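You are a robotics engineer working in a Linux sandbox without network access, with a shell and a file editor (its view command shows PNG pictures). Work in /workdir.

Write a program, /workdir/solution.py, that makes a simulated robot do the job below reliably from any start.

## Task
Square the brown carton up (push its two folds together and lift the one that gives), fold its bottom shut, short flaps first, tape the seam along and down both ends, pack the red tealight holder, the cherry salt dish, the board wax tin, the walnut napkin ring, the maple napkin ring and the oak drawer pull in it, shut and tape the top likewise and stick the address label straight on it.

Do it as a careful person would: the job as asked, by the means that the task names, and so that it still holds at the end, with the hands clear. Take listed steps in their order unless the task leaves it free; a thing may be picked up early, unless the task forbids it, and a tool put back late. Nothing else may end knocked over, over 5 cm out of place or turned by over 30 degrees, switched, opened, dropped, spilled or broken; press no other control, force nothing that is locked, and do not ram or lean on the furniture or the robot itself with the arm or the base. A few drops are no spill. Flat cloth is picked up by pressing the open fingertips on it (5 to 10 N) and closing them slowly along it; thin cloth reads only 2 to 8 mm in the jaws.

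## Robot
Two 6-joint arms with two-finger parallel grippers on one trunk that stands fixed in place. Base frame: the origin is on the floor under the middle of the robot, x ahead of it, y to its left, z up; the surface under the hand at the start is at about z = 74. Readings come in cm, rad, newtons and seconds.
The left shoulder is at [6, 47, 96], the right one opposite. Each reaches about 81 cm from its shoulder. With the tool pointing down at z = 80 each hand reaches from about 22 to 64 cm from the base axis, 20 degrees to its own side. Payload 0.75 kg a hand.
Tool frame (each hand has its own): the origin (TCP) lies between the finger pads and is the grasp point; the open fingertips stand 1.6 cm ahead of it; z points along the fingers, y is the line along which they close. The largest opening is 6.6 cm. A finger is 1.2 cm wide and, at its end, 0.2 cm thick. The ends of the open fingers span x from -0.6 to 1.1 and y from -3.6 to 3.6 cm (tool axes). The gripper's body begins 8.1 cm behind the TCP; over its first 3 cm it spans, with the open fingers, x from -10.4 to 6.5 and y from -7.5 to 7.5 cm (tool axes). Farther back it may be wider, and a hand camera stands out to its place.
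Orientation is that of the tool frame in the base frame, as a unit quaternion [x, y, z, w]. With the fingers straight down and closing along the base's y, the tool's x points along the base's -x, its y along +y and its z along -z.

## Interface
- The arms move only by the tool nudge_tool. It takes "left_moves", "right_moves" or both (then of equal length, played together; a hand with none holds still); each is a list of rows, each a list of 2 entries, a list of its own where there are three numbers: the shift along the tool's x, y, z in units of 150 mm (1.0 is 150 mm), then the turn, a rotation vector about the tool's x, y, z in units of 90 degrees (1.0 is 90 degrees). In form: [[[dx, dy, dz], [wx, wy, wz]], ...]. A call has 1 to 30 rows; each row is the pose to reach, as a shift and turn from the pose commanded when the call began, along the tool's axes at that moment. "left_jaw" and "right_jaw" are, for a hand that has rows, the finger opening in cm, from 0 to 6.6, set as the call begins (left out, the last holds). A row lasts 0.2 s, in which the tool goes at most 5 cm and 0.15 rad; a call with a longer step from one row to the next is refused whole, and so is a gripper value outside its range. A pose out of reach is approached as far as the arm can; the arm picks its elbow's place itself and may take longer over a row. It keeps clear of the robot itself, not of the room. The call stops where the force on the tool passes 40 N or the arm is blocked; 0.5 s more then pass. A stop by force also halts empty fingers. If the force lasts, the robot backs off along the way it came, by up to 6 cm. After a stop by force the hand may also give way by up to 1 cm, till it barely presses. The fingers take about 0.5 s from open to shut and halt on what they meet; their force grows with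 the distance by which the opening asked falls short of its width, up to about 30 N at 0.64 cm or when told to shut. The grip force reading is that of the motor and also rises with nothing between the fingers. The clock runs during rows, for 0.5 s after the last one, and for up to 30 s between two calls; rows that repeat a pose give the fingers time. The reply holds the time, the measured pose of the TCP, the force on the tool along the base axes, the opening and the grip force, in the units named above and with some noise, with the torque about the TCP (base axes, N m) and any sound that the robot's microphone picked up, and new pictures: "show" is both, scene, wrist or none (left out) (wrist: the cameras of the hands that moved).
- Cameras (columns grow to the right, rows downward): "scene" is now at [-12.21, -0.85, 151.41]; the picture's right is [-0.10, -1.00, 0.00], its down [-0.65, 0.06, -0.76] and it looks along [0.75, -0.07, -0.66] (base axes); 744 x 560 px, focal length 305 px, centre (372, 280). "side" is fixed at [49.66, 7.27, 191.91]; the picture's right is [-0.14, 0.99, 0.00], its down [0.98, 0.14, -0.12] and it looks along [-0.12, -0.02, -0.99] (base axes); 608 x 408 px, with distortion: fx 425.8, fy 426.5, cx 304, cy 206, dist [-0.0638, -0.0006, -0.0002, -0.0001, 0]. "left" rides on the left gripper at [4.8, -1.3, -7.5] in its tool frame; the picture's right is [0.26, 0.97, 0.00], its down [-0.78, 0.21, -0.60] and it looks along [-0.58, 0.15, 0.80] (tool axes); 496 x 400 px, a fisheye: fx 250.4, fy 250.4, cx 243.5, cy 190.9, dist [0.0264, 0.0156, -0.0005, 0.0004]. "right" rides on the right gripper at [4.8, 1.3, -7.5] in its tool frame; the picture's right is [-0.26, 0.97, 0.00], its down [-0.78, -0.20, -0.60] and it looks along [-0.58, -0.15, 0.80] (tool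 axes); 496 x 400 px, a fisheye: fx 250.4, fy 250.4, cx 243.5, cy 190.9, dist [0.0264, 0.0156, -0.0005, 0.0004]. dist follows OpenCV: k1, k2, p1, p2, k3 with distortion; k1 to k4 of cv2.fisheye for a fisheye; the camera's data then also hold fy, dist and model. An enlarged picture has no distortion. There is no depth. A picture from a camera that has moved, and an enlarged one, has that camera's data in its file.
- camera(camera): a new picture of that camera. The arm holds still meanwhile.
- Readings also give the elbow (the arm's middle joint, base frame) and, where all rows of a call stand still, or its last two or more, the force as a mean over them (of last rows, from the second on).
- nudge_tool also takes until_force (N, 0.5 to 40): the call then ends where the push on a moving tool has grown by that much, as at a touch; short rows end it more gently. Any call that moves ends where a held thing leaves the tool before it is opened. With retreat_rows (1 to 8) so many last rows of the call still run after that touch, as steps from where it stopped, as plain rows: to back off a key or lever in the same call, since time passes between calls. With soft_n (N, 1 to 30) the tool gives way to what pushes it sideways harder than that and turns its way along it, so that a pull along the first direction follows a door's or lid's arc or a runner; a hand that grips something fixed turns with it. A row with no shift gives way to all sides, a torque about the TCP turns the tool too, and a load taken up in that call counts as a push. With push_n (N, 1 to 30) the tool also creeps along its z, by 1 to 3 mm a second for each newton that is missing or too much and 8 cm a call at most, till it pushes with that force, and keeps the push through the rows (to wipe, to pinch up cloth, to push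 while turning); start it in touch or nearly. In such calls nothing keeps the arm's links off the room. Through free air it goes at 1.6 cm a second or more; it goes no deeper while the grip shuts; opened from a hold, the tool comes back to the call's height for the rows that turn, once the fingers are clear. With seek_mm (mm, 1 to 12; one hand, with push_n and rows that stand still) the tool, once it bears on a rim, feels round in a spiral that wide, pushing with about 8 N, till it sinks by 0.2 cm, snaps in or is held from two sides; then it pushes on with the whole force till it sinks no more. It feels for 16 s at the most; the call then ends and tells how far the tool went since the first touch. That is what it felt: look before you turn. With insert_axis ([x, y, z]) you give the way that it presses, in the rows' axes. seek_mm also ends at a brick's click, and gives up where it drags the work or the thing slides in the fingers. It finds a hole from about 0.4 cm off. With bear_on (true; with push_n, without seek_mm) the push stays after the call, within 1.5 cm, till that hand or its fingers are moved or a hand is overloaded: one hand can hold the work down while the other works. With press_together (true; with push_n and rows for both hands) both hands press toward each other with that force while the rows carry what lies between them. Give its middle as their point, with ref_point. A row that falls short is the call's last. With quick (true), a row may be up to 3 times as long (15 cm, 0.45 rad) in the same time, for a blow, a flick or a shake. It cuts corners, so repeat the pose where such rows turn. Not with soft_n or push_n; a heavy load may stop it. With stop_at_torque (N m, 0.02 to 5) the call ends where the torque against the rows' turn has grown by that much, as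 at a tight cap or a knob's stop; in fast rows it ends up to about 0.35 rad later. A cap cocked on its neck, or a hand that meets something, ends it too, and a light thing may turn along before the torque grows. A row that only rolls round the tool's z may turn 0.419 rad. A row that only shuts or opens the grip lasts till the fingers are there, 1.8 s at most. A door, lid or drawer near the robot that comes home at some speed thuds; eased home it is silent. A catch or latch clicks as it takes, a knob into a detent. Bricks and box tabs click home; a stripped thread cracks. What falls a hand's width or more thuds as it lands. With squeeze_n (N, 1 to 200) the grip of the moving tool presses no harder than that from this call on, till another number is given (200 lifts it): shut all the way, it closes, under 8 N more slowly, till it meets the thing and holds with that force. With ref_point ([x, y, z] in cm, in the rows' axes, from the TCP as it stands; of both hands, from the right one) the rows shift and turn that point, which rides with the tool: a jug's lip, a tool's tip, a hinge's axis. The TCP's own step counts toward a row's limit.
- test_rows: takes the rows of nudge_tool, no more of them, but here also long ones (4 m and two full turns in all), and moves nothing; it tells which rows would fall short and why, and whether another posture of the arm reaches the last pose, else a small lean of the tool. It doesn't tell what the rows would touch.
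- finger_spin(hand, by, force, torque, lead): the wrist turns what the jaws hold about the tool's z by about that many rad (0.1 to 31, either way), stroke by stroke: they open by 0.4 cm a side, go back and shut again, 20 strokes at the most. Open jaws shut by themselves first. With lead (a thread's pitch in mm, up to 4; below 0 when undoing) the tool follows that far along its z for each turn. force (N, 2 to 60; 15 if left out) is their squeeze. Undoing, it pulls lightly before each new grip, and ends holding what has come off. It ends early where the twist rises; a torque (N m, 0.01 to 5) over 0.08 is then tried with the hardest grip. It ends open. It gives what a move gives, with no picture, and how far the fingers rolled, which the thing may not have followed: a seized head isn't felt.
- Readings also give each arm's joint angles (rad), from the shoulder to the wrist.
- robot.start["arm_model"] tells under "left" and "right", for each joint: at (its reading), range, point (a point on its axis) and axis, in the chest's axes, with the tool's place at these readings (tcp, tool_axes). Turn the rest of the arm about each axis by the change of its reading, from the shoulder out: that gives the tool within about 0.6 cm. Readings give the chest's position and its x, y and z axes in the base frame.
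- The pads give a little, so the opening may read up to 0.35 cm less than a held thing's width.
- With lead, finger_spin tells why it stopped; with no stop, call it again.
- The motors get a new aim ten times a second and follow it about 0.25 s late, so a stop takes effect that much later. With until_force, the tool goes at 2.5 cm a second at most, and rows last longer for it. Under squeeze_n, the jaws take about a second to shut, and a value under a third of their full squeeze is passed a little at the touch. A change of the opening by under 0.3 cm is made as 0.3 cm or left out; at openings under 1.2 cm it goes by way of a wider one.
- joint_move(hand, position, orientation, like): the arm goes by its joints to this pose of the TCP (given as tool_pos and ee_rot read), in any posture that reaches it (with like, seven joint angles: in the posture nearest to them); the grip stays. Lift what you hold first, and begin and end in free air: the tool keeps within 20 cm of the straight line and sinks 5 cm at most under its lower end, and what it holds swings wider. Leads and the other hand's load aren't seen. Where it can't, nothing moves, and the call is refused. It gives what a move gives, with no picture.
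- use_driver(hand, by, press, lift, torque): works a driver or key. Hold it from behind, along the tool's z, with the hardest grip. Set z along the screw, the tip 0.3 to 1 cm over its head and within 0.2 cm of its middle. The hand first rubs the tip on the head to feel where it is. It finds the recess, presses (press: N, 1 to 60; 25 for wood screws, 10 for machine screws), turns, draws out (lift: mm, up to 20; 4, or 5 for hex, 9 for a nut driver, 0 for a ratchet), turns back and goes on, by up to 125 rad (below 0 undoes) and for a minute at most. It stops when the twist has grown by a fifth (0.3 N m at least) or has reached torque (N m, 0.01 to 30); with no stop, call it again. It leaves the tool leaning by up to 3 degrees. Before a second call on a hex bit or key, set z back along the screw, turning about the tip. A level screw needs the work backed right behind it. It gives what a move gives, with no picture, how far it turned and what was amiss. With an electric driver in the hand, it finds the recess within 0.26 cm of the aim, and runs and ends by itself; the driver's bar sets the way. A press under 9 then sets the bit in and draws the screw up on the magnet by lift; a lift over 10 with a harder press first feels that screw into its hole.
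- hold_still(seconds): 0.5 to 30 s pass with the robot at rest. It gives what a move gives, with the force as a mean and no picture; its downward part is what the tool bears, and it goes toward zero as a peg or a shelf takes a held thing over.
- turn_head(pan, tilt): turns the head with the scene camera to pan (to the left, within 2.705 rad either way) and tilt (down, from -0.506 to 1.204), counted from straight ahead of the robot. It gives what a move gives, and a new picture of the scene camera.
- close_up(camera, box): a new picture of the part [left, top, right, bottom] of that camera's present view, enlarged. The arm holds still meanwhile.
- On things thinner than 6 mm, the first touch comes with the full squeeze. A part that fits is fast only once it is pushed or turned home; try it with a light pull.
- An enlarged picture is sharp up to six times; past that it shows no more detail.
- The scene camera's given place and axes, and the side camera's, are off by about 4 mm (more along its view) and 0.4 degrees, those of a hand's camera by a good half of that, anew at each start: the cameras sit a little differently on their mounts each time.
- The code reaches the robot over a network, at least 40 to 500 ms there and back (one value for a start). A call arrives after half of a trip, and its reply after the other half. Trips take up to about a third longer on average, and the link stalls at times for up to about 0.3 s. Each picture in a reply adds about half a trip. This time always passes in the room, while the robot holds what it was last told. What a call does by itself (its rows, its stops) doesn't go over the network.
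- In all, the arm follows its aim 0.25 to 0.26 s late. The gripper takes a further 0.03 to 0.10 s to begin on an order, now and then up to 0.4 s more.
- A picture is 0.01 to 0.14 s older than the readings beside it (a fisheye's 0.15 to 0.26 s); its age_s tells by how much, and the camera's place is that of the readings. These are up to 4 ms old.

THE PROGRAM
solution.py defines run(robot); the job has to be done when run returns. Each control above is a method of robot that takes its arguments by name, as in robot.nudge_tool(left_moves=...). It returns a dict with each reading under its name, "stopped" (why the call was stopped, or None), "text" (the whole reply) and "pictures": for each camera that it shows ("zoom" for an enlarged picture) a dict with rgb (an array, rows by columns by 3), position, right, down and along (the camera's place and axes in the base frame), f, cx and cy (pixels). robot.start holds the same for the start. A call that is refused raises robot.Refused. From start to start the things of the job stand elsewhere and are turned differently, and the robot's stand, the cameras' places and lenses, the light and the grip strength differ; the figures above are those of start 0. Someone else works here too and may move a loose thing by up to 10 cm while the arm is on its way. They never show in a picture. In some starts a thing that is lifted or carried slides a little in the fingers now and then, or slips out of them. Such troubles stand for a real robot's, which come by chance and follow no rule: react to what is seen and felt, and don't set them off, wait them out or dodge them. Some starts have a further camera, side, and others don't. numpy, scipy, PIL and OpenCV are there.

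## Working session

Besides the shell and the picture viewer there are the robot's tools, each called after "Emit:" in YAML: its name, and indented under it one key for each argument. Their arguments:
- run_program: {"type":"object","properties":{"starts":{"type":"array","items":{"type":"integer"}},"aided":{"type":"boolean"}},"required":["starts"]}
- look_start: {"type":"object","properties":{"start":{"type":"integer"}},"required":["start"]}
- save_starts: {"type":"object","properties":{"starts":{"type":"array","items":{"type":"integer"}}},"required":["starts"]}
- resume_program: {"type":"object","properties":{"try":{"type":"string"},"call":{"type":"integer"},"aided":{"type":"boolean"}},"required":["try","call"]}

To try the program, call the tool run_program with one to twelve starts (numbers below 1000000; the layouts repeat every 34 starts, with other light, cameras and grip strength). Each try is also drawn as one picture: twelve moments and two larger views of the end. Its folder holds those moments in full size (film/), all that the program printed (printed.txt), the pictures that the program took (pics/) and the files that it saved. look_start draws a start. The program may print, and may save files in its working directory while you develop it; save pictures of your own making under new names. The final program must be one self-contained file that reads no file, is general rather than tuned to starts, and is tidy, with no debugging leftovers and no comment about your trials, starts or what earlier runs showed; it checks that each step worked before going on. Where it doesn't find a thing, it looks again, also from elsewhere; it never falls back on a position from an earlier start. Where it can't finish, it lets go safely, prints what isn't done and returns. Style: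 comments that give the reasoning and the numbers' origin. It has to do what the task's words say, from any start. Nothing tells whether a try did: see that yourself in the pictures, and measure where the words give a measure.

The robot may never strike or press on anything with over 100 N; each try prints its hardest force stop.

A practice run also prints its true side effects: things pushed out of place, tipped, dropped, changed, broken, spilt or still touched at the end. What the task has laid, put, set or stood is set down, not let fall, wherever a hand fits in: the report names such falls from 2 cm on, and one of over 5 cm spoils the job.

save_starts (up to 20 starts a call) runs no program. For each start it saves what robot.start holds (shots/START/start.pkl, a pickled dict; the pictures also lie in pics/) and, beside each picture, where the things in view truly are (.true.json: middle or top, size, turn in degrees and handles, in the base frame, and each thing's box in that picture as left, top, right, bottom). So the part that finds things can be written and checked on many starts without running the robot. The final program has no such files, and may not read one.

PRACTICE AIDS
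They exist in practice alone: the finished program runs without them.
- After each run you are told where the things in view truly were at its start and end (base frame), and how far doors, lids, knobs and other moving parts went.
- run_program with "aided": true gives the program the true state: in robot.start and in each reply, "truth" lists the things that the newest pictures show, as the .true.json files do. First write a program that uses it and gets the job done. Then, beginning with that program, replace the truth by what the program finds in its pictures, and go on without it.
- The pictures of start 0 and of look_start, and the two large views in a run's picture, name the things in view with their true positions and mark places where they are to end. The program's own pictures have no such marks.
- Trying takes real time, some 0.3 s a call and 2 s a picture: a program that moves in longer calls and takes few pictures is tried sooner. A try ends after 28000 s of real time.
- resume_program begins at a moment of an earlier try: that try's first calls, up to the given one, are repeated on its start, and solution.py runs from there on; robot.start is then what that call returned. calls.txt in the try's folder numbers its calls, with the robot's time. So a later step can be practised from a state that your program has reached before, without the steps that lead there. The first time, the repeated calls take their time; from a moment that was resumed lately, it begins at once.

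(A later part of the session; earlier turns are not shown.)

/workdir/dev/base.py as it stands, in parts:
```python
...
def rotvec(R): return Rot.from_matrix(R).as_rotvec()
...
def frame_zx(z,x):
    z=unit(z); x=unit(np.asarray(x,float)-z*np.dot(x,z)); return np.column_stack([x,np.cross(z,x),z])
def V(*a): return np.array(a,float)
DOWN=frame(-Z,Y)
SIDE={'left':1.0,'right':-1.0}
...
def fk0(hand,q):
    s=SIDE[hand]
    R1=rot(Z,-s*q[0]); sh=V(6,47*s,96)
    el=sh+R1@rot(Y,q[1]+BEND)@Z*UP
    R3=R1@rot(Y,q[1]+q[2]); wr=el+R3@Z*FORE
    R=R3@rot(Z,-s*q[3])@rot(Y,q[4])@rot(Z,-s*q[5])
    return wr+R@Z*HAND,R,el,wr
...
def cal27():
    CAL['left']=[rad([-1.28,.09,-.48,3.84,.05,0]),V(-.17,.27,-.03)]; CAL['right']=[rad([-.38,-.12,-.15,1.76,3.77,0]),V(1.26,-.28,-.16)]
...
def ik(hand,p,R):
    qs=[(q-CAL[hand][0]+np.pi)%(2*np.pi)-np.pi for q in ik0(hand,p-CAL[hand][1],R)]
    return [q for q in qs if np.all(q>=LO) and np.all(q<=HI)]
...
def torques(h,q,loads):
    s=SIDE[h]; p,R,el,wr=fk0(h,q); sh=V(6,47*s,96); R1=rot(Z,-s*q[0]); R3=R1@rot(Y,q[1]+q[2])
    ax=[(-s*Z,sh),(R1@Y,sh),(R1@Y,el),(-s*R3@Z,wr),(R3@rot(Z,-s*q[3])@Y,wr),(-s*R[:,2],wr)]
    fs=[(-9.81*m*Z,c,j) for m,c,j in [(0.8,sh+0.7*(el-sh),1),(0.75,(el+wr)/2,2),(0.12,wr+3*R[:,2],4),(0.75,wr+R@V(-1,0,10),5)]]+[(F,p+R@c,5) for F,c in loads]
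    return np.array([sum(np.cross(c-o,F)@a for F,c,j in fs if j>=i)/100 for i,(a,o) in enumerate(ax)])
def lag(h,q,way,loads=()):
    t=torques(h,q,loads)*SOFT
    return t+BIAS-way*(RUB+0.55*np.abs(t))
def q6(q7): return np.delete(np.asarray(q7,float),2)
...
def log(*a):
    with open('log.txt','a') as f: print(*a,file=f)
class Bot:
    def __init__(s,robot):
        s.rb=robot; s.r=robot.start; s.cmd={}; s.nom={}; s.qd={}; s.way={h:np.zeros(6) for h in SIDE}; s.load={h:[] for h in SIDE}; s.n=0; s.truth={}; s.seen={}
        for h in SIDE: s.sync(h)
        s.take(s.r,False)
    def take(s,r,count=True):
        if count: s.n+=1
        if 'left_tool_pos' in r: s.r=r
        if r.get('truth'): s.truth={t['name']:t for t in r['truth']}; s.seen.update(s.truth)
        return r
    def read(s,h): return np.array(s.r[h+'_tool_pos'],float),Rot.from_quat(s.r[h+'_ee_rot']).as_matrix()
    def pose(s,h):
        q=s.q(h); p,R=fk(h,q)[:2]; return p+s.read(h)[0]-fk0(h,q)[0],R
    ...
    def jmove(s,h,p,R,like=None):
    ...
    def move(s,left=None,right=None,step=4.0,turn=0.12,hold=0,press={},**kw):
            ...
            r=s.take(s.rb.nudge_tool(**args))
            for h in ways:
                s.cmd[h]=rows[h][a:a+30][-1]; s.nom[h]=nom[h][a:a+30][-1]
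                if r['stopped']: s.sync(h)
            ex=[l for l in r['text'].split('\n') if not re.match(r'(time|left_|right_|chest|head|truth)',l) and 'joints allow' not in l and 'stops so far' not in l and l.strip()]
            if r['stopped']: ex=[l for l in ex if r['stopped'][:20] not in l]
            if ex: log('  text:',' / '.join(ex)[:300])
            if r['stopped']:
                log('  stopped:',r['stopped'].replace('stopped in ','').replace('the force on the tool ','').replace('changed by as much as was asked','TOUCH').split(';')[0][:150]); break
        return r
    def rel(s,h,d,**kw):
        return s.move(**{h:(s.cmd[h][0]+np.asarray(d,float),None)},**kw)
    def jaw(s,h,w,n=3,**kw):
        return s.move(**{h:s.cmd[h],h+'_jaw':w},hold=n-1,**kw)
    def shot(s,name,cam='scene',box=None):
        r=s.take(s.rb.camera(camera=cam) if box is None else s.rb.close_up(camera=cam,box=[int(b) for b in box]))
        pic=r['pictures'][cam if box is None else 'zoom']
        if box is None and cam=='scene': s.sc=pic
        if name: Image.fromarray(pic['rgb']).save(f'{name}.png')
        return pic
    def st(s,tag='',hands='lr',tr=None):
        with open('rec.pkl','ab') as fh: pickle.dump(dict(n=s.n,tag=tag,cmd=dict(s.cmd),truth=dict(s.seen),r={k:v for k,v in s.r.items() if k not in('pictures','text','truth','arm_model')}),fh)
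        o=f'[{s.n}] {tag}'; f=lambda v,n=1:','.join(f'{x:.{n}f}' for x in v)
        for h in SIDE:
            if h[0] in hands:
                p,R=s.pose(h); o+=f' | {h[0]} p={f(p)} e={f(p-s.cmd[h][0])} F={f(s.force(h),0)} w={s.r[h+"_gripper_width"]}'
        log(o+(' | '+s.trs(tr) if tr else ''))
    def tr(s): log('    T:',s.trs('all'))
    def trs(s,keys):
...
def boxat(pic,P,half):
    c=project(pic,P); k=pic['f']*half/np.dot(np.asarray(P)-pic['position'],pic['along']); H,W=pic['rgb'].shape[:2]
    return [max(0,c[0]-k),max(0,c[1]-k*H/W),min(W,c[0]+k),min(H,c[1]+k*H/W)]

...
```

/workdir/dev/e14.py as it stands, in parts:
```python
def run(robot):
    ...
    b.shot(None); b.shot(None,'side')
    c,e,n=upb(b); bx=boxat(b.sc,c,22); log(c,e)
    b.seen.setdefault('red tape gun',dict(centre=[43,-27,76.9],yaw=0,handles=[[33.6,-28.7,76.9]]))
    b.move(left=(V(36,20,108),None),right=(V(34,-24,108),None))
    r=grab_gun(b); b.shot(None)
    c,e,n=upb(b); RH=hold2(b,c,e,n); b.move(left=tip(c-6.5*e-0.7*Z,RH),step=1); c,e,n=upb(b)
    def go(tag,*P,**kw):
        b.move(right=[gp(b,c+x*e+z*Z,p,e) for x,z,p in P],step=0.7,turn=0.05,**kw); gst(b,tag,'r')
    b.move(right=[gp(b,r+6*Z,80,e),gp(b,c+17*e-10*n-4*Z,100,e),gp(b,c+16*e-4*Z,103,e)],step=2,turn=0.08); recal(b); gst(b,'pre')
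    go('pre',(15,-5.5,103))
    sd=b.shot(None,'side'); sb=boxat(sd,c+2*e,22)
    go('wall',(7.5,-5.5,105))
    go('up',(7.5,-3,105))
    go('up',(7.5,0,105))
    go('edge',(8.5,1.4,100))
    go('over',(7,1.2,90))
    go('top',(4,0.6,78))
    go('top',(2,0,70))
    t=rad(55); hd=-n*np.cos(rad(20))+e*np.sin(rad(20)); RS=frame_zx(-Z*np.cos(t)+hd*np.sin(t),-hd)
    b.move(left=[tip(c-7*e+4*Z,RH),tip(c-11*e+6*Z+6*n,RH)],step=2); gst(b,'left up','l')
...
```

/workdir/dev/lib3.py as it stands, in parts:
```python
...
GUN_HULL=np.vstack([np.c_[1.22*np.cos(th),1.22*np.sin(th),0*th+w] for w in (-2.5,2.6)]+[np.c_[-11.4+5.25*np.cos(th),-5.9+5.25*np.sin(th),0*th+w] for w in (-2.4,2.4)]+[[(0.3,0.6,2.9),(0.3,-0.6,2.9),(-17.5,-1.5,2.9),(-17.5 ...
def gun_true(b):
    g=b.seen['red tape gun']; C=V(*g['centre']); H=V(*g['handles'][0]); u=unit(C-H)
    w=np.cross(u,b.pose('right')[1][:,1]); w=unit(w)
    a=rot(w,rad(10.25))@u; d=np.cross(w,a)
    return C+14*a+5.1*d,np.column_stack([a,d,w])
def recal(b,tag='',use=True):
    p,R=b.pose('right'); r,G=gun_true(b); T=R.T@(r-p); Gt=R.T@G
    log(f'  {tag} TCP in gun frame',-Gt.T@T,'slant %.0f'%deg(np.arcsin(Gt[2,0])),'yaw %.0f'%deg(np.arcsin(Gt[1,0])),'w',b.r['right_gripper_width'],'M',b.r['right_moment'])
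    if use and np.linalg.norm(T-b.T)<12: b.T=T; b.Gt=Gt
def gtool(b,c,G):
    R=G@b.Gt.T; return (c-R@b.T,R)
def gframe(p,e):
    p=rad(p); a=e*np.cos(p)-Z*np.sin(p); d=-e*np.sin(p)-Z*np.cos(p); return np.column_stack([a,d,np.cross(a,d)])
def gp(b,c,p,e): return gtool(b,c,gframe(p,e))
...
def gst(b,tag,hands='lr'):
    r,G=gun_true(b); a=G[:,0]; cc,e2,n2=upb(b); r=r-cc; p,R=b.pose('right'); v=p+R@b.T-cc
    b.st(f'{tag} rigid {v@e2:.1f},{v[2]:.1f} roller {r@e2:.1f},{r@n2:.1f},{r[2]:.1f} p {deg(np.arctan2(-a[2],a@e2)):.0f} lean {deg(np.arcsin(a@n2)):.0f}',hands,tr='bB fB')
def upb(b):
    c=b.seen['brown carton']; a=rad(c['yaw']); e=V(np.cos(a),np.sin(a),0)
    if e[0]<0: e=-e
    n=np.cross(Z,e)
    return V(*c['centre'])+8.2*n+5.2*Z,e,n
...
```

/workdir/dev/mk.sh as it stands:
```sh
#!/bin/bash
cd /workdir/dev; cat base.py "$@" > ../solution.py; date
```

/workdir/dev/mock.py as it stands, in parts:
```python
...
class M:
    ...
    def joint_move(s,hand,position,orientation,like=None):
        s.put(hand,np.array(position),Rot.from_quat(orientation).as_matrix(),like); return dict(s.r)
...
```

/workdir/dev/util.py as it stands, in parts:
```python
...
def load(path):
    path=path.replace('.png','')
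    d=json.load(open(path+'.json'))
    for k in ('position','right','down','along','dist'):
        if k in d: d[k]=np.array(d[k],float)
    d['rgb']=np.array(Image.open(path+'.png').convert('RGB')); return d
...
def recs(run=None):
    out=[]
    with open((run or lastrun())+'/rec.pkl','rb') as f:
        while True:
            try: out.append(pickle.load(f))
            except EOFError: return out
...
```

View /tmp/m.png

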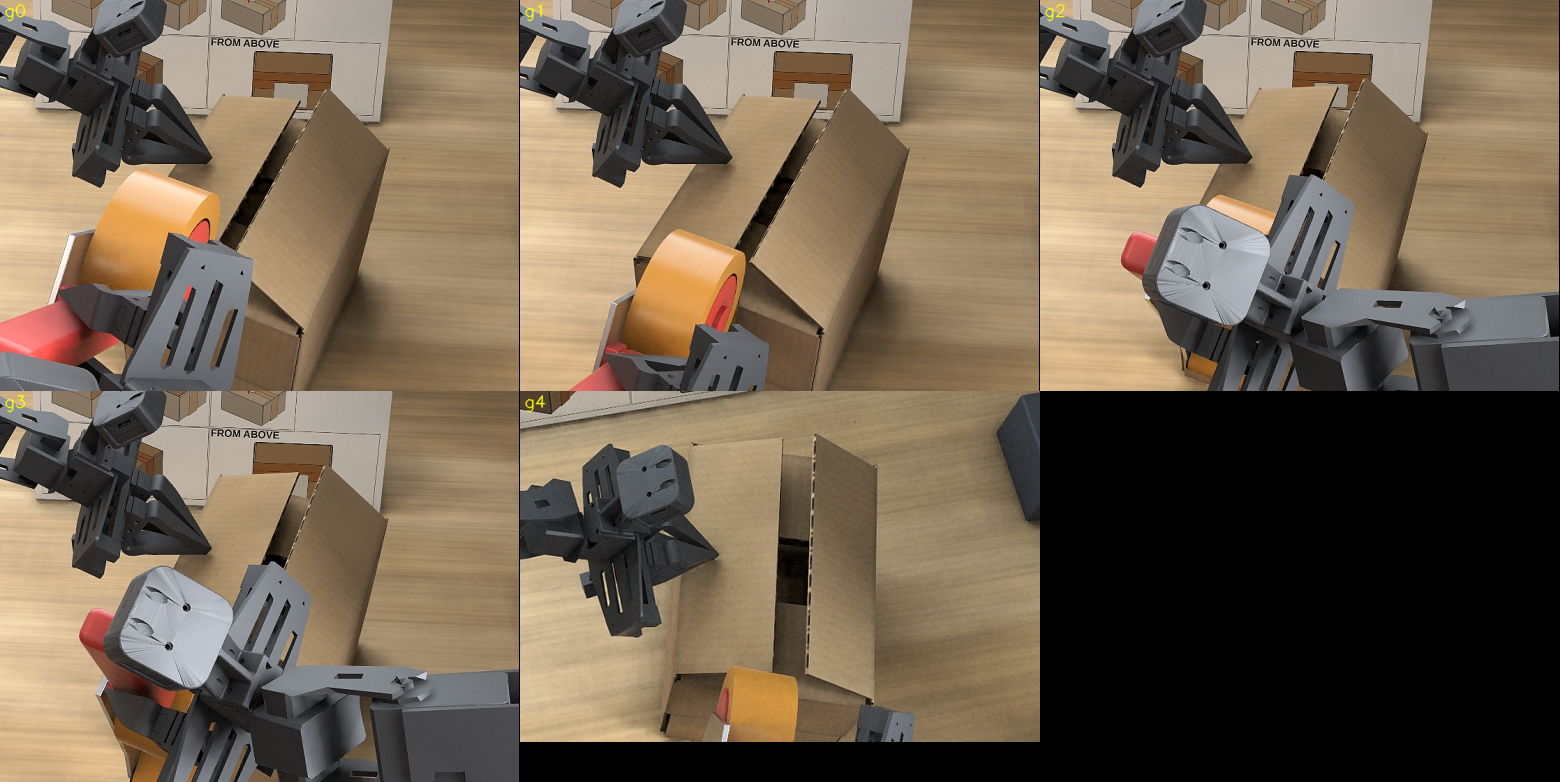

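```bash
cd /workdir/dev; cat > /tmp/a.py <<'EOF'
import sys; sys.path.insert(0,'/workdir/dev')
import util; from base import *
cal27()
for run in ('048','049'):
    print(run)
    for r in util.recs(f'/workdir/runs/{run}_start27')[3:11]:
        q=q6(r['r']['right_joint angles']); qs=ik('right',*r['cmd']['right']); qd=min(qs,key=lambda a:np.abs(a-q).sum())
        t=torques('right',q,[(-0.42*9.81*Z,V(0,0,0))])
        print(r['n'],r['tag'][:8],'t',r['r']['time'],'q',deg(q).round(1),'err',deg(q-qd).round(1),'tau',t[1:3].round(1),r['r']['right_force'])
EOF
python3 /tmp/a.py; sed -n 88,102p ../runs/049_start27/calls.txt;  sed -n 88,98p ../runs/048_start27/calls.txt
```

```text
048
16 pre rigi t 208.9 q [ 22.2  40.3  45.1  48.7  60.9 -48.2] err [ 0.1  0.   0.3 -0.2  0.1  0.2] tau [11.9  5.8] [-8.7, -3.9, -5.7]
17 pre rigi t 210.2 q [ 23.   37.5  53.2  51.8  56.6 -52.4] err [ 0.1  0.3 -0.3  0.2  0.2  0.5] tau [11.7  5.8] [9.9, 4.0, -3.4]
19 wall rig t 212.7 q [ 25.2  29.7  66.6  53.6  49.8 -57.7] err [-1.2  0.1  0.   0.2 -0.5 -2. ] tau [11.   5.9] [10.3, 1.7, -3.5]
20 up rigid t 214.8 q [ 25.5  29.1  58.5  48.3  55.  -49.6] err [-0.9 -0.2  0.  -0.6 -0.4 -1.9] tau [10.9  5.9] [-0.7, -2.4, -6.3]
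21 edge rig t 216.4 q [ 27.1  27.9  55.8  44.7  56.2 -45.6] err [-0.3  0.1 -0.3 -0.8  0.2 -0.1] tau [10.8  5.9] [1.8, 0.3, -7.0]
22 over rig t 218.7 q [ 32.8  18.4  69.   38.   44.8 -50.2] err [-1.2  0.3 -0.4 -0.8 -0.2 -1.7] tau [10.   6.1] [9.6, 2.9, -1.9]
23 top rigi t 221.9 q [ 43.2   8.2  84.8  23.1  28.4 -47.5] err [-2.6 -0.   0.2 -0.5 -0.9 -4.9] tau [8.9 6.3] [10.0, 2.3, -1.7]
25 top rigi t 225.1 q [ 57.3   3.2  91.9  -3.7  20.8 -20.3] err [-0.1 -0.5 -0.4 -1.  -0.4  0.2] tau [8.3 6.3] [3.4, 3.3, 1.8]
049
17 pre rigi t 210.0 q [ 22.1  40.6  44.5  48.6  61.5 -47.9] err [ 0.2  0.2 -0.  -0.3  0.4  0.3] tau [11.9  5.8] [-8.1, -2.2, -6.2]
18 pre rigi t 211.3 q [ 22.9  40.8  52.6  51.4  57.  -51.9] err [ 0.1  3.2  0.4  0.9 -0.4 -0.1] tau [11.9  5.8] [21.7, 8.9, -5.2]
20 wall rig t 213.0 q [ 23.6  41.   57.6  52.3  55.2 -54. ] err [-0.   0.2 -0.1  0.  -0.  -0.1] tau [11.8  5.7] [-0.8, -0.4, -2.5]
21 up rigid t 215.1 q [ 23.6  40.3  62.4  53.   52.8 -56. ] err [-0.   0.2 -0.3 -0.1  0.1  0.1] tau [11.7  5.6] [-5.8, -2.4, -5.0]
22 up rigid t 217.4 q [ 23.8  39.6  63.2  51.7  52.8 -55.3] err [ 0.   0.1 -0.1 -0.  -0.   0. ] tau [11.6  5.6] [-1.9, -1.6, -4.1]
23 edge rig t 223.1 q [ 30.2  23.5  59.3  43.1  54.5 -42.6] err [ 0.5 -0.8 -1.3 -1.   0.2  1.5] tau [10.4  5.9] [1.0, 1.4, -7.2]
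24 over rig t 225.4 q [ 36.8  14.8  71.4  35.4  43.7 -44.2] err [ 0.1 -0.6 -1.  -0.8  0.2  1.3] tau [9.6 6.1] [5.4, 4.2, -1.5]
25 top rigi t 228.4 q [ 48.8   5.9  84.3  17.1  29.  -35.1] err [ 0.3 -1.  -0.9 -1.5 -0.5  1.6] tau [8.6 6.3] [4.0, 4.8, 0.7]
88 200.9 s joint_move
89 202.2 s nudge_tool
90 204.6 s nudge_tool
91 205.5 s nudge_tool
92 210.0 s nudge_tool
93 211.3 s nudge_tool
94 211.5 s camera
95 213.0 s nudge_tool
96 215.1 s nudge_tool
97 217.4 s nudge_tool
98 223.1 s nudge_tool
99 225.4 s nudge_tool
100 228.4 s nudge_tool
101 230.5 s nudge_tool
102 232.6 s nudge_tool
88 200.7 s joint_move
89 202.0 s nudge_tool
90 204.4 s nudge_tool
91 208.9 s nudge_tool
92 210.2 s nudge_tool
93 210.4 s camera
94 212.7 s nudge_tool
95 214.8 s nudge_tool
96 216.4 s nudge_tool
97 218.7 s nudge_tool
98 221.9 s nudge_tool
```

```bash
cd /workdir/dev
python3 - <<'EOF'
import re
s=open('base.py').read()
s=s.replace("""split(';')[0][:150]); break
""","""split(';')[0][:150])
                if 'until_force' not in kw and not s.lenient: s.st('STOP'); raise SystemExit
                break
""").replace("s.n=0; s.truth={}","s.n=0; s.lenient=False; s.truth={}")
open('base.py','w').write(s)
s=open('e14.py').read()
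s=s.replace("gp(b,c+17*e-10*n-4*Z,100,e),gp(b,c+16*e-4*Z,103,e)]","gp(b,c+15*e-12*n-2*Z,86,e),gp(b,c+14.5*e-2*Z,86,e)]").replace("go('pre',(15,-5.5,103))","go('pre',(14.3,-5.5,88))").replace("go('wall',(7.5,-5.5,105))","go('wall',(12,-5.5,95),(7.5,-5.5,105))")
open('e14.py','w').write(s)
EOF
./mk.sh lib2.py lib3.py e14.py; python3 mock.py 39 29
```

```text
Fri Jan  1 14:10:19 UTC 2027
mock ok
```

Emit:
resume_program:
  try: "039_start27"
  call: 75
  aided: true

```text
start 27: the program ran to its end; ended at 260 s after 45 calls; force stops 0; side effects: carton back bottom is still touched; order gun is still touched; picture: runs/050_start27/film.png
truly, at the start (base frame, cm): brown carton middle [37.0, 18.4, 74.2], turned -89.0 degrees; red tealight holder middle [51.9, 47.2, 76.9], turned -100.0 degrees; brown carton inside top [32.6, 18.3, 82.3], turned -89.0 degrees; cherry salt dish middle [33.2, 41.6, 76.7], turned -100.0 degrees; board wax tin middle [50.4, 38.6, 76.3], turned -100.0 degrees; walnut napkin ring middle [34.8, 50.3, 76.7], turned -100.0 degrees; maple napkin ring middle [41.8, 40.1, 76.7], turned -100.0 degrees; oak drawer pull middle [43.4, 48.7, 76.9], turned -100.0 degrees; address label middle [49.7, -41.0, 81.5], turned -90.0 degrees; brown carton back bottom flap middle [28.3, 2.2, 75.1], turned to 0.0 degrees (shut 90.0, open 0.0); brown carton back wall middle [37.4, 2.4, 75.1], turned to 178.0 degrees (shut 90.0, open 0.0); brown carton back top flap middle [46.5, 2.6, 75.1], turned to 0.0 degrees (shut 90.0, open 0.0); brown carton front bottom flap middle [27.9, 18.2, 74.2], turned to 0.0 degrees (shut 90.0, open 0.0); brown carton left bottom flap middle [28.2, 21.2, 74.8], turned to 0.0 degrees (shut 90.0, open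 0.0); brown carton left wall middle [37.0, 21.4, 74.8], turned to 2.0 degrees (shut 90.0, open 0.0); brown carton front top flap middle [46.2, 18.6, 74.2], turned to 0.0 degrees (shut 90.0, open 0.0)
truly, at the end (base frame, cm): brown carton middle [35.6, -10.0, 87.1], turned -22.0 degrees; red tealight holder middle [51.9, 47.2, 76.9], turned -100.0 degrees; brown carton inside top [38.7, -2.5, 91.6], turned -22.0 degrees; cherry salt dish middle [33.2, 41.6, 76.7], turned -100.0 degrees; board wax tin middle [50.4, 38.6, 76.3], turned -100.0 degrees; walnut napkin ring middle [34.8, 50.3, 76.7], turned -100.0 degrees; maple napkin ring middle [41.8, 40.1, 76.7], turned -100.0 degrees; oak drawer pull middle [43.4, 48.7, 76.9], turned -100.0 degrees; address label middle [49.7, -41.0, 81.5], turned -90.0 degrees; brown carton back bottom flap middle [40.2, 1.4, 92.2], turned to 90.3 degrees (shut 90.0, open 0.0); brown carton back wall middle [41.7, 5.1, 87.1], turned to 89.9 degrees (shut 90.0, open 0.0); red tape gun middle [22.6, 3.9, 99.0], turned -25.0 degrees; brown carton right bottom flap middle [45.2, -5.2, 91.8], turned to 90.0 degrees (shut 90.0, open 0.0); brown carton left bottom flap middle [32.1, 0.3, 91.8], turned to 90.0 degrees (shut 90.0, open 0.0); brown carton front bottom flap middle [37.1, -6.3, 92.2], turned to 90.2 degrees (shut 90.0, open 0.0); brown carton right wall middle [49.0, -6.7, 87.1], turned to 90.1 degrees (shut 90.0, open 0.0)
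truly, parts that move: brown carton back bottom flap turns from 90 (shut) to 0 (open) degrees: 0 at the start, 0 to 90.3 on the way, 90.3 at the end; brown carton back wall turns from 90 (shut) to 0 (open) degrees: 178 at the start, 89.6 to 178 on the way, 89.9 at the end; brown carton back top flap turns from 90 (shut) to 0 (open) degrees: 0 at the start, 0 to 0 on the way, 0 at the end; brown carton front bottom flap turns from 90 (shut) to 0 (open) degrees: 0 at the start, 0 to 90.3 on the way, 90.2 at the end; brown carton left bottom flap turns from 90 (shut) to 0 (open) degrees: 0 at the start, 0 to 90 on the way, 90 at the end; brown carton left wall turns from 90 (shut) to 0 (open) degrees: 2 at the start, 2 to 90.4 on the way, 90.1 at the end; brown carton front top flap turns from 90 (shut) to 0 (open) degrees: 0 at the start, 0 to 2.1 on the way, 2.1 at the end; brown carton right bottom flap turns from 90 (shut) to 0 (open) degrees: 89.8 at the start, 89.8 to 90 on the way, 90 at the end
```

```bash
cd /workdir; dev/L 330 | tail -n +9 | sed 's/| C \[/[/; s/ tilt 90//'; rm -f /tmp/m.png; python3 dev/util.py 3 520 'g*.png'
```

```text
[14] above | l p=31.7,0.4,101.7 e=0.0,0.2,0.2 F=-1,5,-1 w=6.58 [35.6, -10.2, 87.1] yaw -22 bB=50 fB=52
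[15] hold | l p=31.8,-0.1,94.8 e=0.1,-0.3,1.2 F=-0,-2,11 w=6.5 [35.6, -10.2, 87.1] yaw -22 bB=84 fB=82
   TCP in gun frame [-19.88  -3.23   0.64] slant 33 yaw -1 w 2.17 M [0.14, 0.01, -0.09]
[17] pre rigid 14.4,-2.2 roller 14.4,-0.1,-2.2 p 86 lean -0 | l p=31.8,-0.2,94.2 e=0.1,-0.4,1.3 F=-2,-0,13 w=6.48 | r p=54.1,-8.1,110.1 e=-0.1,0.1,-0.3 F=-5,-4,-6 w=2.17 [35.6, -10.2, 87.1] yaw -22 bB=90 fB=90
[18] pre rigid 14.1,-5.8 roller 14.0,-0.1,-5.8 p 89 lean -1 | r p=54.5,-8.2,106.5 e=-0.0,0.1,-0.3 F=1,1,-2 w=2.17 [35.5, -10.2, 87.1] yaw -22 bB=90 fB=90
[20] wall rigid 10.8,-6.1 roller 12.5,-0.6,-6.8 p 96 lean 1 | r p=54.9,-9.5,105.1 e=1.4,-1.6,-0.0 F=5,-1,-2 w=2.28 [35.5, -10.2, 87.1] yaw -22 bB=90 fB=90
[21] up rigid 10.6,-3.6 roller 12.6,-0.8,-4.6 p 95 lean 1 | r p=54.9,-9.5,107.5 e=1.4,-1.6,-0.2 F=5,-1,-8 w=2.3 [35.5, -10.2, 87.1] yaw -22 bB=90 fB=90
[22] up rigid 10.6,-0.6 roller 12.7,-0.7,-1.4 p 95 lean 1 | r p=54.8,-9.5,110.6 e=1.3,-1.6,-0.1 F=1,-2,-6 w=2.3 [35.5, -10.2, 87.1] yaw -22 bB=90 fB=90
[23] edge rigid 9.9,1.6 roller 11.7,0.0,0.9 p 93 lean 1 | r p=53.6,-8.3,113.1 e=0.6,-0.7,0.4 F=3,0,-4 w=2.27 [35.5, -10.2, 87.1] yaw -22 bB=90 fB=90
  text: heard: rip
[24] over rigid 9.4,1.6 roller 11.4,-0.2,1.2 p 81 lean 1 | r p=49.5,-6.9,113.9 e=1.1,-1.1,0.5 F=8,3,1 w=2.25 [35.5, -10.2, 87.1] yaw -22 bB=90 fB=90
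  text: heard: rip, rip
[25] top rigid 4.4,1.6 roller 4.4,0.5,1.4 p 77 lean 1 | r p=41.8,-3.3,114.0 e=0.1,-0.2,0.9 F=5,4,2 w=2.17 [35.5, -10.2, 87.1] yaw -22 bB=90 fB=90
  text: heard: rip
[26] top rigid 3.1,1.6 roller 3.1,0.4,1.4 p 68 lean 1 | r p=37.5,-1.6,113.5 e=0.2,-0.3,1.4 F=3,4,4 w=2.17 [35.5, -10.2, 87.1] yaw -22 bB=90 fB=90
[27] left up rigid 2.9,1.6 roller 2.9,0.4,1.4 p 68 lean 2 | l p=29.8,7.5,99.7 e=0.1,-0.0,0.2 F=2,-4,1 w=6.58 [35.6, -10.0, 87.1] yaw -22 bB=90 fB=90
[29] left aside rigid 2.9,1.6 roller 2.9,0.4,1.4 p 68 lean 2 | l p=42.2,3.6,94.0 e=0.3,-0.3,1.5 F=1,-1,11 w=0.0 [35.6, -10.0, 87.1] yaw -22 bB=90 fB=90
  text: heard: rip, rip
[30] top rigid -2.8,1.3 roller -2.3,0.1,1.4 p 56 lean 1 | r p=28.8,2.0,112.1 e=0.5,-0.3,1.0 F=1,-1,5 w=2.17 [35.6, -10.0, 87.1] yaw -22 bB=90 fB=90
  text: heard: rip, rip
[31] top rigid -10.1,1.2 roller -9.6,0.3,1.4 p 47 lean 1 | r p=19.7,5.9,110.6 e=0.4,-0.0,0.9 F=0,-4,-1 w=2.18 [35.6, -10.0, 87.1] yaw -22 bB=90 fB=90
[32] corner rigid -14.1,0.2 roller -13.9,0.1,0.2 p 48 lean 0 | r p=15.8,7.4,109.6 e=0.0,0.1,0.1 F=0,-5,-4 w=2.17 [35.6, -10.0, 87.1] yaw -22 bB=90 fB=90
[33] corner rigid -15.5,0.2 roller -15.2,0.1,0.2 p 44 lean 0 | r p=13.6,8.3,108.9 e=-0.0,0.1,0.2 F=0,-4,-5 w=2.17 [35.6, -10.0, 87.1] yaw -22 bB=90 fB=90
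[35] down rigid -14.5,-2.0 roller -14.3,0.1,-2.0 p 41 lean 0 | r p=13.7,8.2,106.0 e=-0.0,0.1,-0.0 F=0,1,-2 w=2.17 [35.6, -10.0, 87.1] yaw -22 bB=90 fB=90
[36] down rigid -12.9,-4.5 roller -12.7,-0.0,-4.6 p 40 lean 0 | r p=14.7,7.8,103.1 e=-0.1,0.1,-0.0 F=-0,-0,-2 w=2.17 [35.6, -10.0, 87.1] yaw -22 bB=90 fB=90
[37] down rigid -12.9,-7.7 roller -12.9,0.2,-7.8 p 41 lean 1 | r p=14.9,7.7,100.0 e=-0.4,0.2,-0.0 F=-1,2,-2 w=2.17 [35.6, -10.0, 87.1] yaw -22 bB=90 fB=90
[39] cut rigid -14.0,-7.7 roller -13.9,-0.5,-7.9 p 53 lean 0 | r p=17.1,6.4,102.4 e=-1.4,0.2,-0.0 F=-4,6,-3 w=2.17 [35.6, -10.0, 87.1] yaw -22 bB=90 fB=90
[40] cut rigid -15.4,-7.2 roller -15.4,-0.1,-7.3 p 64 lean 1 | r p=19.0,5.6,104.4 e=-2.0,0.4,0.5 F=-4,6,-0 w=2.17 [35.6, -10.0, 87.1] yaw -22 bB=90 fB=90
[42] cut rigid -16.5,-6.8 roller -16.4,-0.3,-7.0 p 72 lean 1 | r p=20.6,5.1,105.4 e=-1.9,0.5,0.8 F=-4,6,1 w=2.17 [35.6, -10.0, 87.1] yaw -22 bB=90 fB=90
  text: heard: snap
[43] cut rigid -17.2,-8.0 roller -17.5,-0.4,-8.2 p 71 lean -1 | r p=19.5,5.9,104.1 e=-0.2,0.1,-0.0 F=1,-4,-4 w=2.17 [35.6, -10.0, 87.1] yaw -22 bB=90 fB=90
   TCP in gun frame [-19.99  -3.34   0.59] slant 32 yaw -1 w 2.17 M [0.17, 0.26, 0.08]
5
```

View /tmp/m.png

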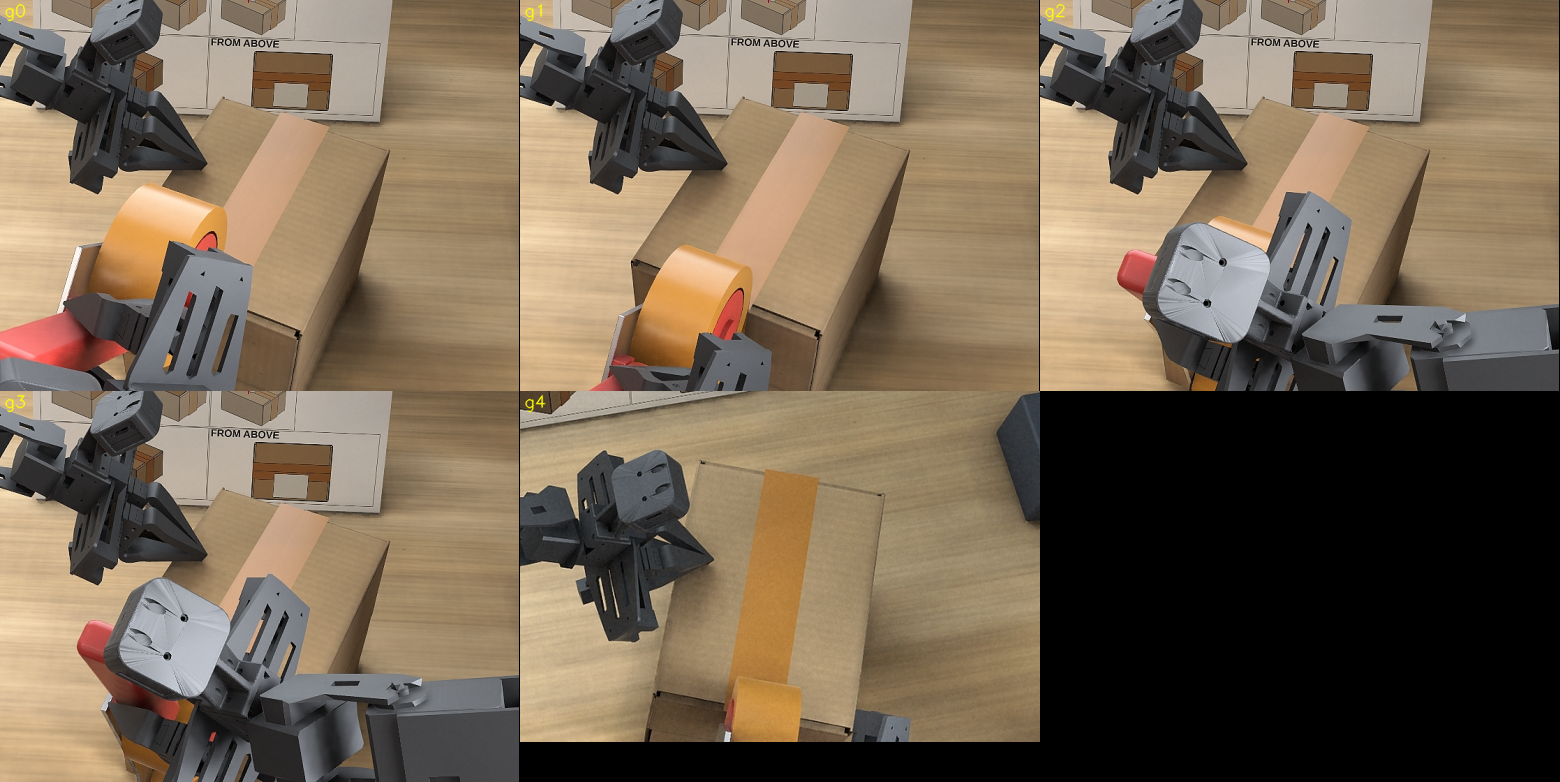

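```bash
cd /workdir/dev; python3 - <<'EOF'
s=open('base.py').read()
s=s.replace("""pickle.dump(dict(n=s.n,tag=tag,cmd=dict(s.cmd),""","""pickle.dump(dict(n=s.n,tag=tag,state={k:v for k,v in s.__dict__.items() if k not in('rb','r','sc')},cmd=dict(s.cmd),""")
s=s.replace("""    def tr(s): log""","""    def restore(s,run,n):
        import glob
        with open(glob.glob(f'/workdir/runs/{run:03d}_*')[0]+'/rec.pkl','rb') as f:
            while True:
                r=pickle.load(f)
                if r['n']>=n: break
        assert r['n']==n; s.__dict__.update(r['state']); s.take(s.r,False)
    def tr(s): log""")
open('base.py','w').write(s)
EOF
cat > e17.py <<'EOF'
def run(robot):
    cal27(); b=Bot(robot)
    import os; log(os.path.exists('/workdir/runs/050_start27/rec.pkl'), os.getcwd())
    b.shot(None); b.shot(None,'side')
    c,e,n=upb(b); bx=boxat(b.sc,c-8*e-5*Z,14)
    b.T=Z; recal(b); p,R=b.pose('right'); r,G=gun_true(b); b.T=R.T@(r-p); b.Gt=R.T@G
    b.load['right']=[(-0.42*9.81*Z,b.T+b.Gt@V(-12.5,-5,0.5))]
    for h in SIDE: b.nom[h]=fk0(h,b.q(h)-lag(h,b.q(h),np.zeros(6),b.load[h]))[:2]
    b.move(right=[gp(b,c-19*e-3*Z,70,e),gp(b,c-17*e-22*n-1*Z,70,e)],step=2); b.shot('g0','scene',bx); gst(b,'away')
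    b.move(left=[(b.cmd['left'][0]+8*Z,None),(V(36,22,106),DOWN)])
    a=X; d=-Y; G0=np.column_stack([a,d,-Z]); r0=V(43,-27,76.9)+14*a+5.1*d
    G1=gframe(65,a); w=rotvec(G1@G0.T); way=[]
    for t in np.linspace(0,1,11):
        G=Rot.from_rotvec(w*t).as_matrix()@G0; cc=r0.copy(); cc[2]=74-(GUN_HULL@G[2]).min()+np.interp(t,[0,0.2,0.5,1],[0,0.6,0.8,8]); way.append(gtool(b,cc,G))
    b.move(right=way[-1],step=2); b.st('above','r')
    b.move(right=way[::-1],step=1.5,turn=0.07); b.st('down','r'); b.shot('g1','scene',boxat(b.sc,r0-10*a,22)); log(b.seen['red tape gun'])
    b.load['right']=[]
    b.jaw('right',5,n=4); p,R=b.cmd['right']; b.move(right=[(p+10*Z,R),(p+28*Z,R)]); b.shot('g2','scene',boxat(b.sc,r0-10*a,22)); log(b.seen['red tape gun'])
    R=frame_zx(-Z*0.9+n*0.4,e); b.jmove('right',c+19*e-6*n+12*Z,R); b.shot('g3','right')
    b.move(right=(c+17*e-3*n+2*Z,R)); b.shot('g4','right'); b.st('look')
    b.shot('g5','scene',bx)
EOF
./mk.sh lib2.py lib3.py e17.py; python3 mock.py 50 43; tail -3 ../runs/050_start27/calls.txt
```

```text
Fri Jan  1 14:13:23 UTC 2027
mock ok
118 259.0 s nudge_tool
119 259.3 s close_up
120 259.9 s close_up
```

Emit:
resume_program:
  try: "050_start27"
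  call: 120
  aided: true

```text
start 27: the program ran to its end; ended at 292 s after 17 calls; force stops 0; side effects: none; picture: runs/051_start27/film.png
truly, at the start (base frame, cm): brown carton middle [37.0, 18.4, 74.2], turned -89.0 degrees; red tealight holder middle [51.9, 47.2, 76.9], turned -100.0 degrees; brown carton inside top [32.6, 18.3, 82.3], turned -89.0 degrees; cherry salt dish middle [33.2, 41.6, 76.7], turned -100.0 degrees; board wax tin middle [50.4, 38.6, 76.3], turned -100.0 degrees; walnut napkin ring middle [34.8, 50.3, 76.7], turned -100.0 degrees; maple napkin ring middle [41.8, 40.1, 76.7], turned -100.0 degrees; oak drawer pull middle [43.4, 48.7, 76.9], turned -100.0 degrees; address label middle [49.7, -41.0, 81.5], turned -90.0 degrees; brown carton back bottom flap middle [28.3, 2.2, 75.1], turned to 0.0 degrees (shut 90.0, open 0.0); brown carton back wall middle [37.4, 2.4, 75.1], turned to 178.0 degrees (shut 90.0, open 0.0); brown carton back top flap middle [46.5, 2.6, 75.1], turned to 0.0 degrees (shut 90.0, open 0.0); brown carton front bottom flap middle [27.9, 18.2, 74.2], turned to 0.0 degrees (shut 90.0, open 0.0); brown carton left bottom flap middle [28.2, 21.2, 74.8], turned to 0.0 degrees (shut 90.0, open 0.0); brown carton left wall middle [37.0, 21.4, 74.8], turned to 2.0 degrees (shut 90.0, open 0.0); brown carton front top flap middle [46.2, 18.6, 74.2], turned to 0.0 degrees (shut 90.0, open 0.0)
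truly, at the end (base frame, cm): brown carton middle [35.6, -10.0, 87.1], turned -22.0 degrees; red tealight holder middle [51.9, 47.2, 76.9], turned -100.0 degrees; brown carton inside top [38.7, -2.5, 91.6], turned -22.0 degrees; cherry salt dish middle [33.2, 41.6, 76.7], turned -100.0 degrees; board wax tin middle [50.4, 38.6, 76.3], turned -100.0 degrees; walnut napkin ring middle [34.8, 50.3, 76.7], turned -100.0 degrees; maple napkin ring middle [41.8, 40.1, 76.7], turned -100.0 degrees; oak drawer pull middle [43.4, 48.7, 76.9], turned -100.0 degrees; address label middle [49.7, -41.0, 81.5], turned -90.0 degrees; brown carton right wall middle [49.0, -6.7, 87.1], turned to 90.1 degrees (shut 90.0, open 0.0); brown carton right bottom flap middle [45.2, -5.2, 91.8], turned to 90.0 degrees (shut 90.0, open 0.0); brown carton front bottom flap middle [37.1, -6.3, 92.2], turned to 90.2 degrees (shut 90.0, open 0.0); brown carton right top flap middle [49.0, -6.7, 78.4], turned to -0.0 degrees (shut 90.0, open 0.0); brown carton back bottom flap middle [40.2, 1.4, 92.2], turned to 90.3 degrees (shut 90.0, open 0.0); brown carton back wall middle [41.7, 5.1, 87.1], turned to 89.9 degrees (shut 90.0, open 0.0); brown carton front top flap middle [35.6, -10.0, 78.0], turned to 1.1 degrees (shut 90.0, open 0.0)
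truly, parts that move: brown carton back bottom flap turns from 90 (shut) to 0 (open) degrees: 0 at the start, 0 to 90.3 on the way, 90.3 at the end; brown carton back wall turns from 90 (shut) to 0 (open) degrees: 178 at the start, 89.6 to 178 on the way, 89.9 at the end; brown carton back top flap turns from 90 (shut) to 0 (open) degrees: 0 at the start, 0 to 0 on the way, 0 at the end; brown carton front bottom flap turns from 90 (shut) to 0 (open) degrees: 0 at the start, 0 to 90.3 on the way, 90.2 at the end; brown carton left bottom flap turns from 90 (shut) to 0 (open) degrees: 0 at the start, 0 to 90 on the way, 90 at the end; brown carton left wall turns from 90 (shut) to 0 (open) degrees: 2 at the start, 2 to 90.4 on the way, 90.1 at the end; brown carton front top flap turns from 90 (shut) to 0 (open) degrees: 0 at the start, 0 to 2.1 on the way, 1.1 at the end; brown carton right bottom flap turns from 90 (shut) to 0 (open) degrees: 89.8 at the start, 89.8 to 90 on the way, 90 at the end
```

```bash
cd /workdir; dev/L 330 | sed 's/| C \[/[/; s/ tilt 90//'; rm -f /tmp/m.png; python3 dev/util.py 3 520 'g*.png'
```

```text
runs/051_start27
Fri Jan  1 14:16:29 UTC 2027
True /workdir/runs/051_start27
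   TCP in gun frame [-20.44  -3.37   0.67] slant 33 yaw -1 w 2.18 M [0.19, 0.25, 0.12]
[4] away rigid -16.4,-1.0 roller -16.4,-21.8,-1.0 p 69 lean -0 | l p=42.1,3.5,94.0 e=-0.0,0.0,0.0 F=1,-1,12 w=0.0 | r p=11.8,-14.1,111.5 e=0.4,0.3,-0.1 F=-0,4,-2 w=2.18 [35.6, -10.0, 87.1] yaw -22 bB=90 fB=90
[6] above | r p=51.6,-31.6,103.3 e=0.2,-0.1,0.1 F=-5,0,-5 w=2.18
[8] down | r p=37.1,-29.0,76.7 e=0.6,-0.3,0.4 F=-0,1,1 w=2.18
{'name': 'red tape gun', 'centre': [43.5, -27.3, 77.2], 'size': [30.7, 12.5, 5.8], 'yaw': 0.0, 'tilt': 3, 'foot_top_z': [73.6, 80.8], 'handles': [[34.2, -29.0, 77.5]]}
{'name': 'red tape gun', 'centre': [43.5, -27.5, 76.9], 'size': [30.7, 12.5, 5.8], 'yaw': 1.0, 'tilt': 0, 'foot_top_z': [74.0, 79.8], 'handles': [[34.1, -29.4, 76.9]]}
[16] look | l p=36.3,22.0,104.6 e=0.3,0.0,-1.4 F=-1,1,-1 w=0.0 | r p=53.2,-11.4,94.4 e=-0.1,0.2,0.1 F=1,0,2 w=4.98
6
```

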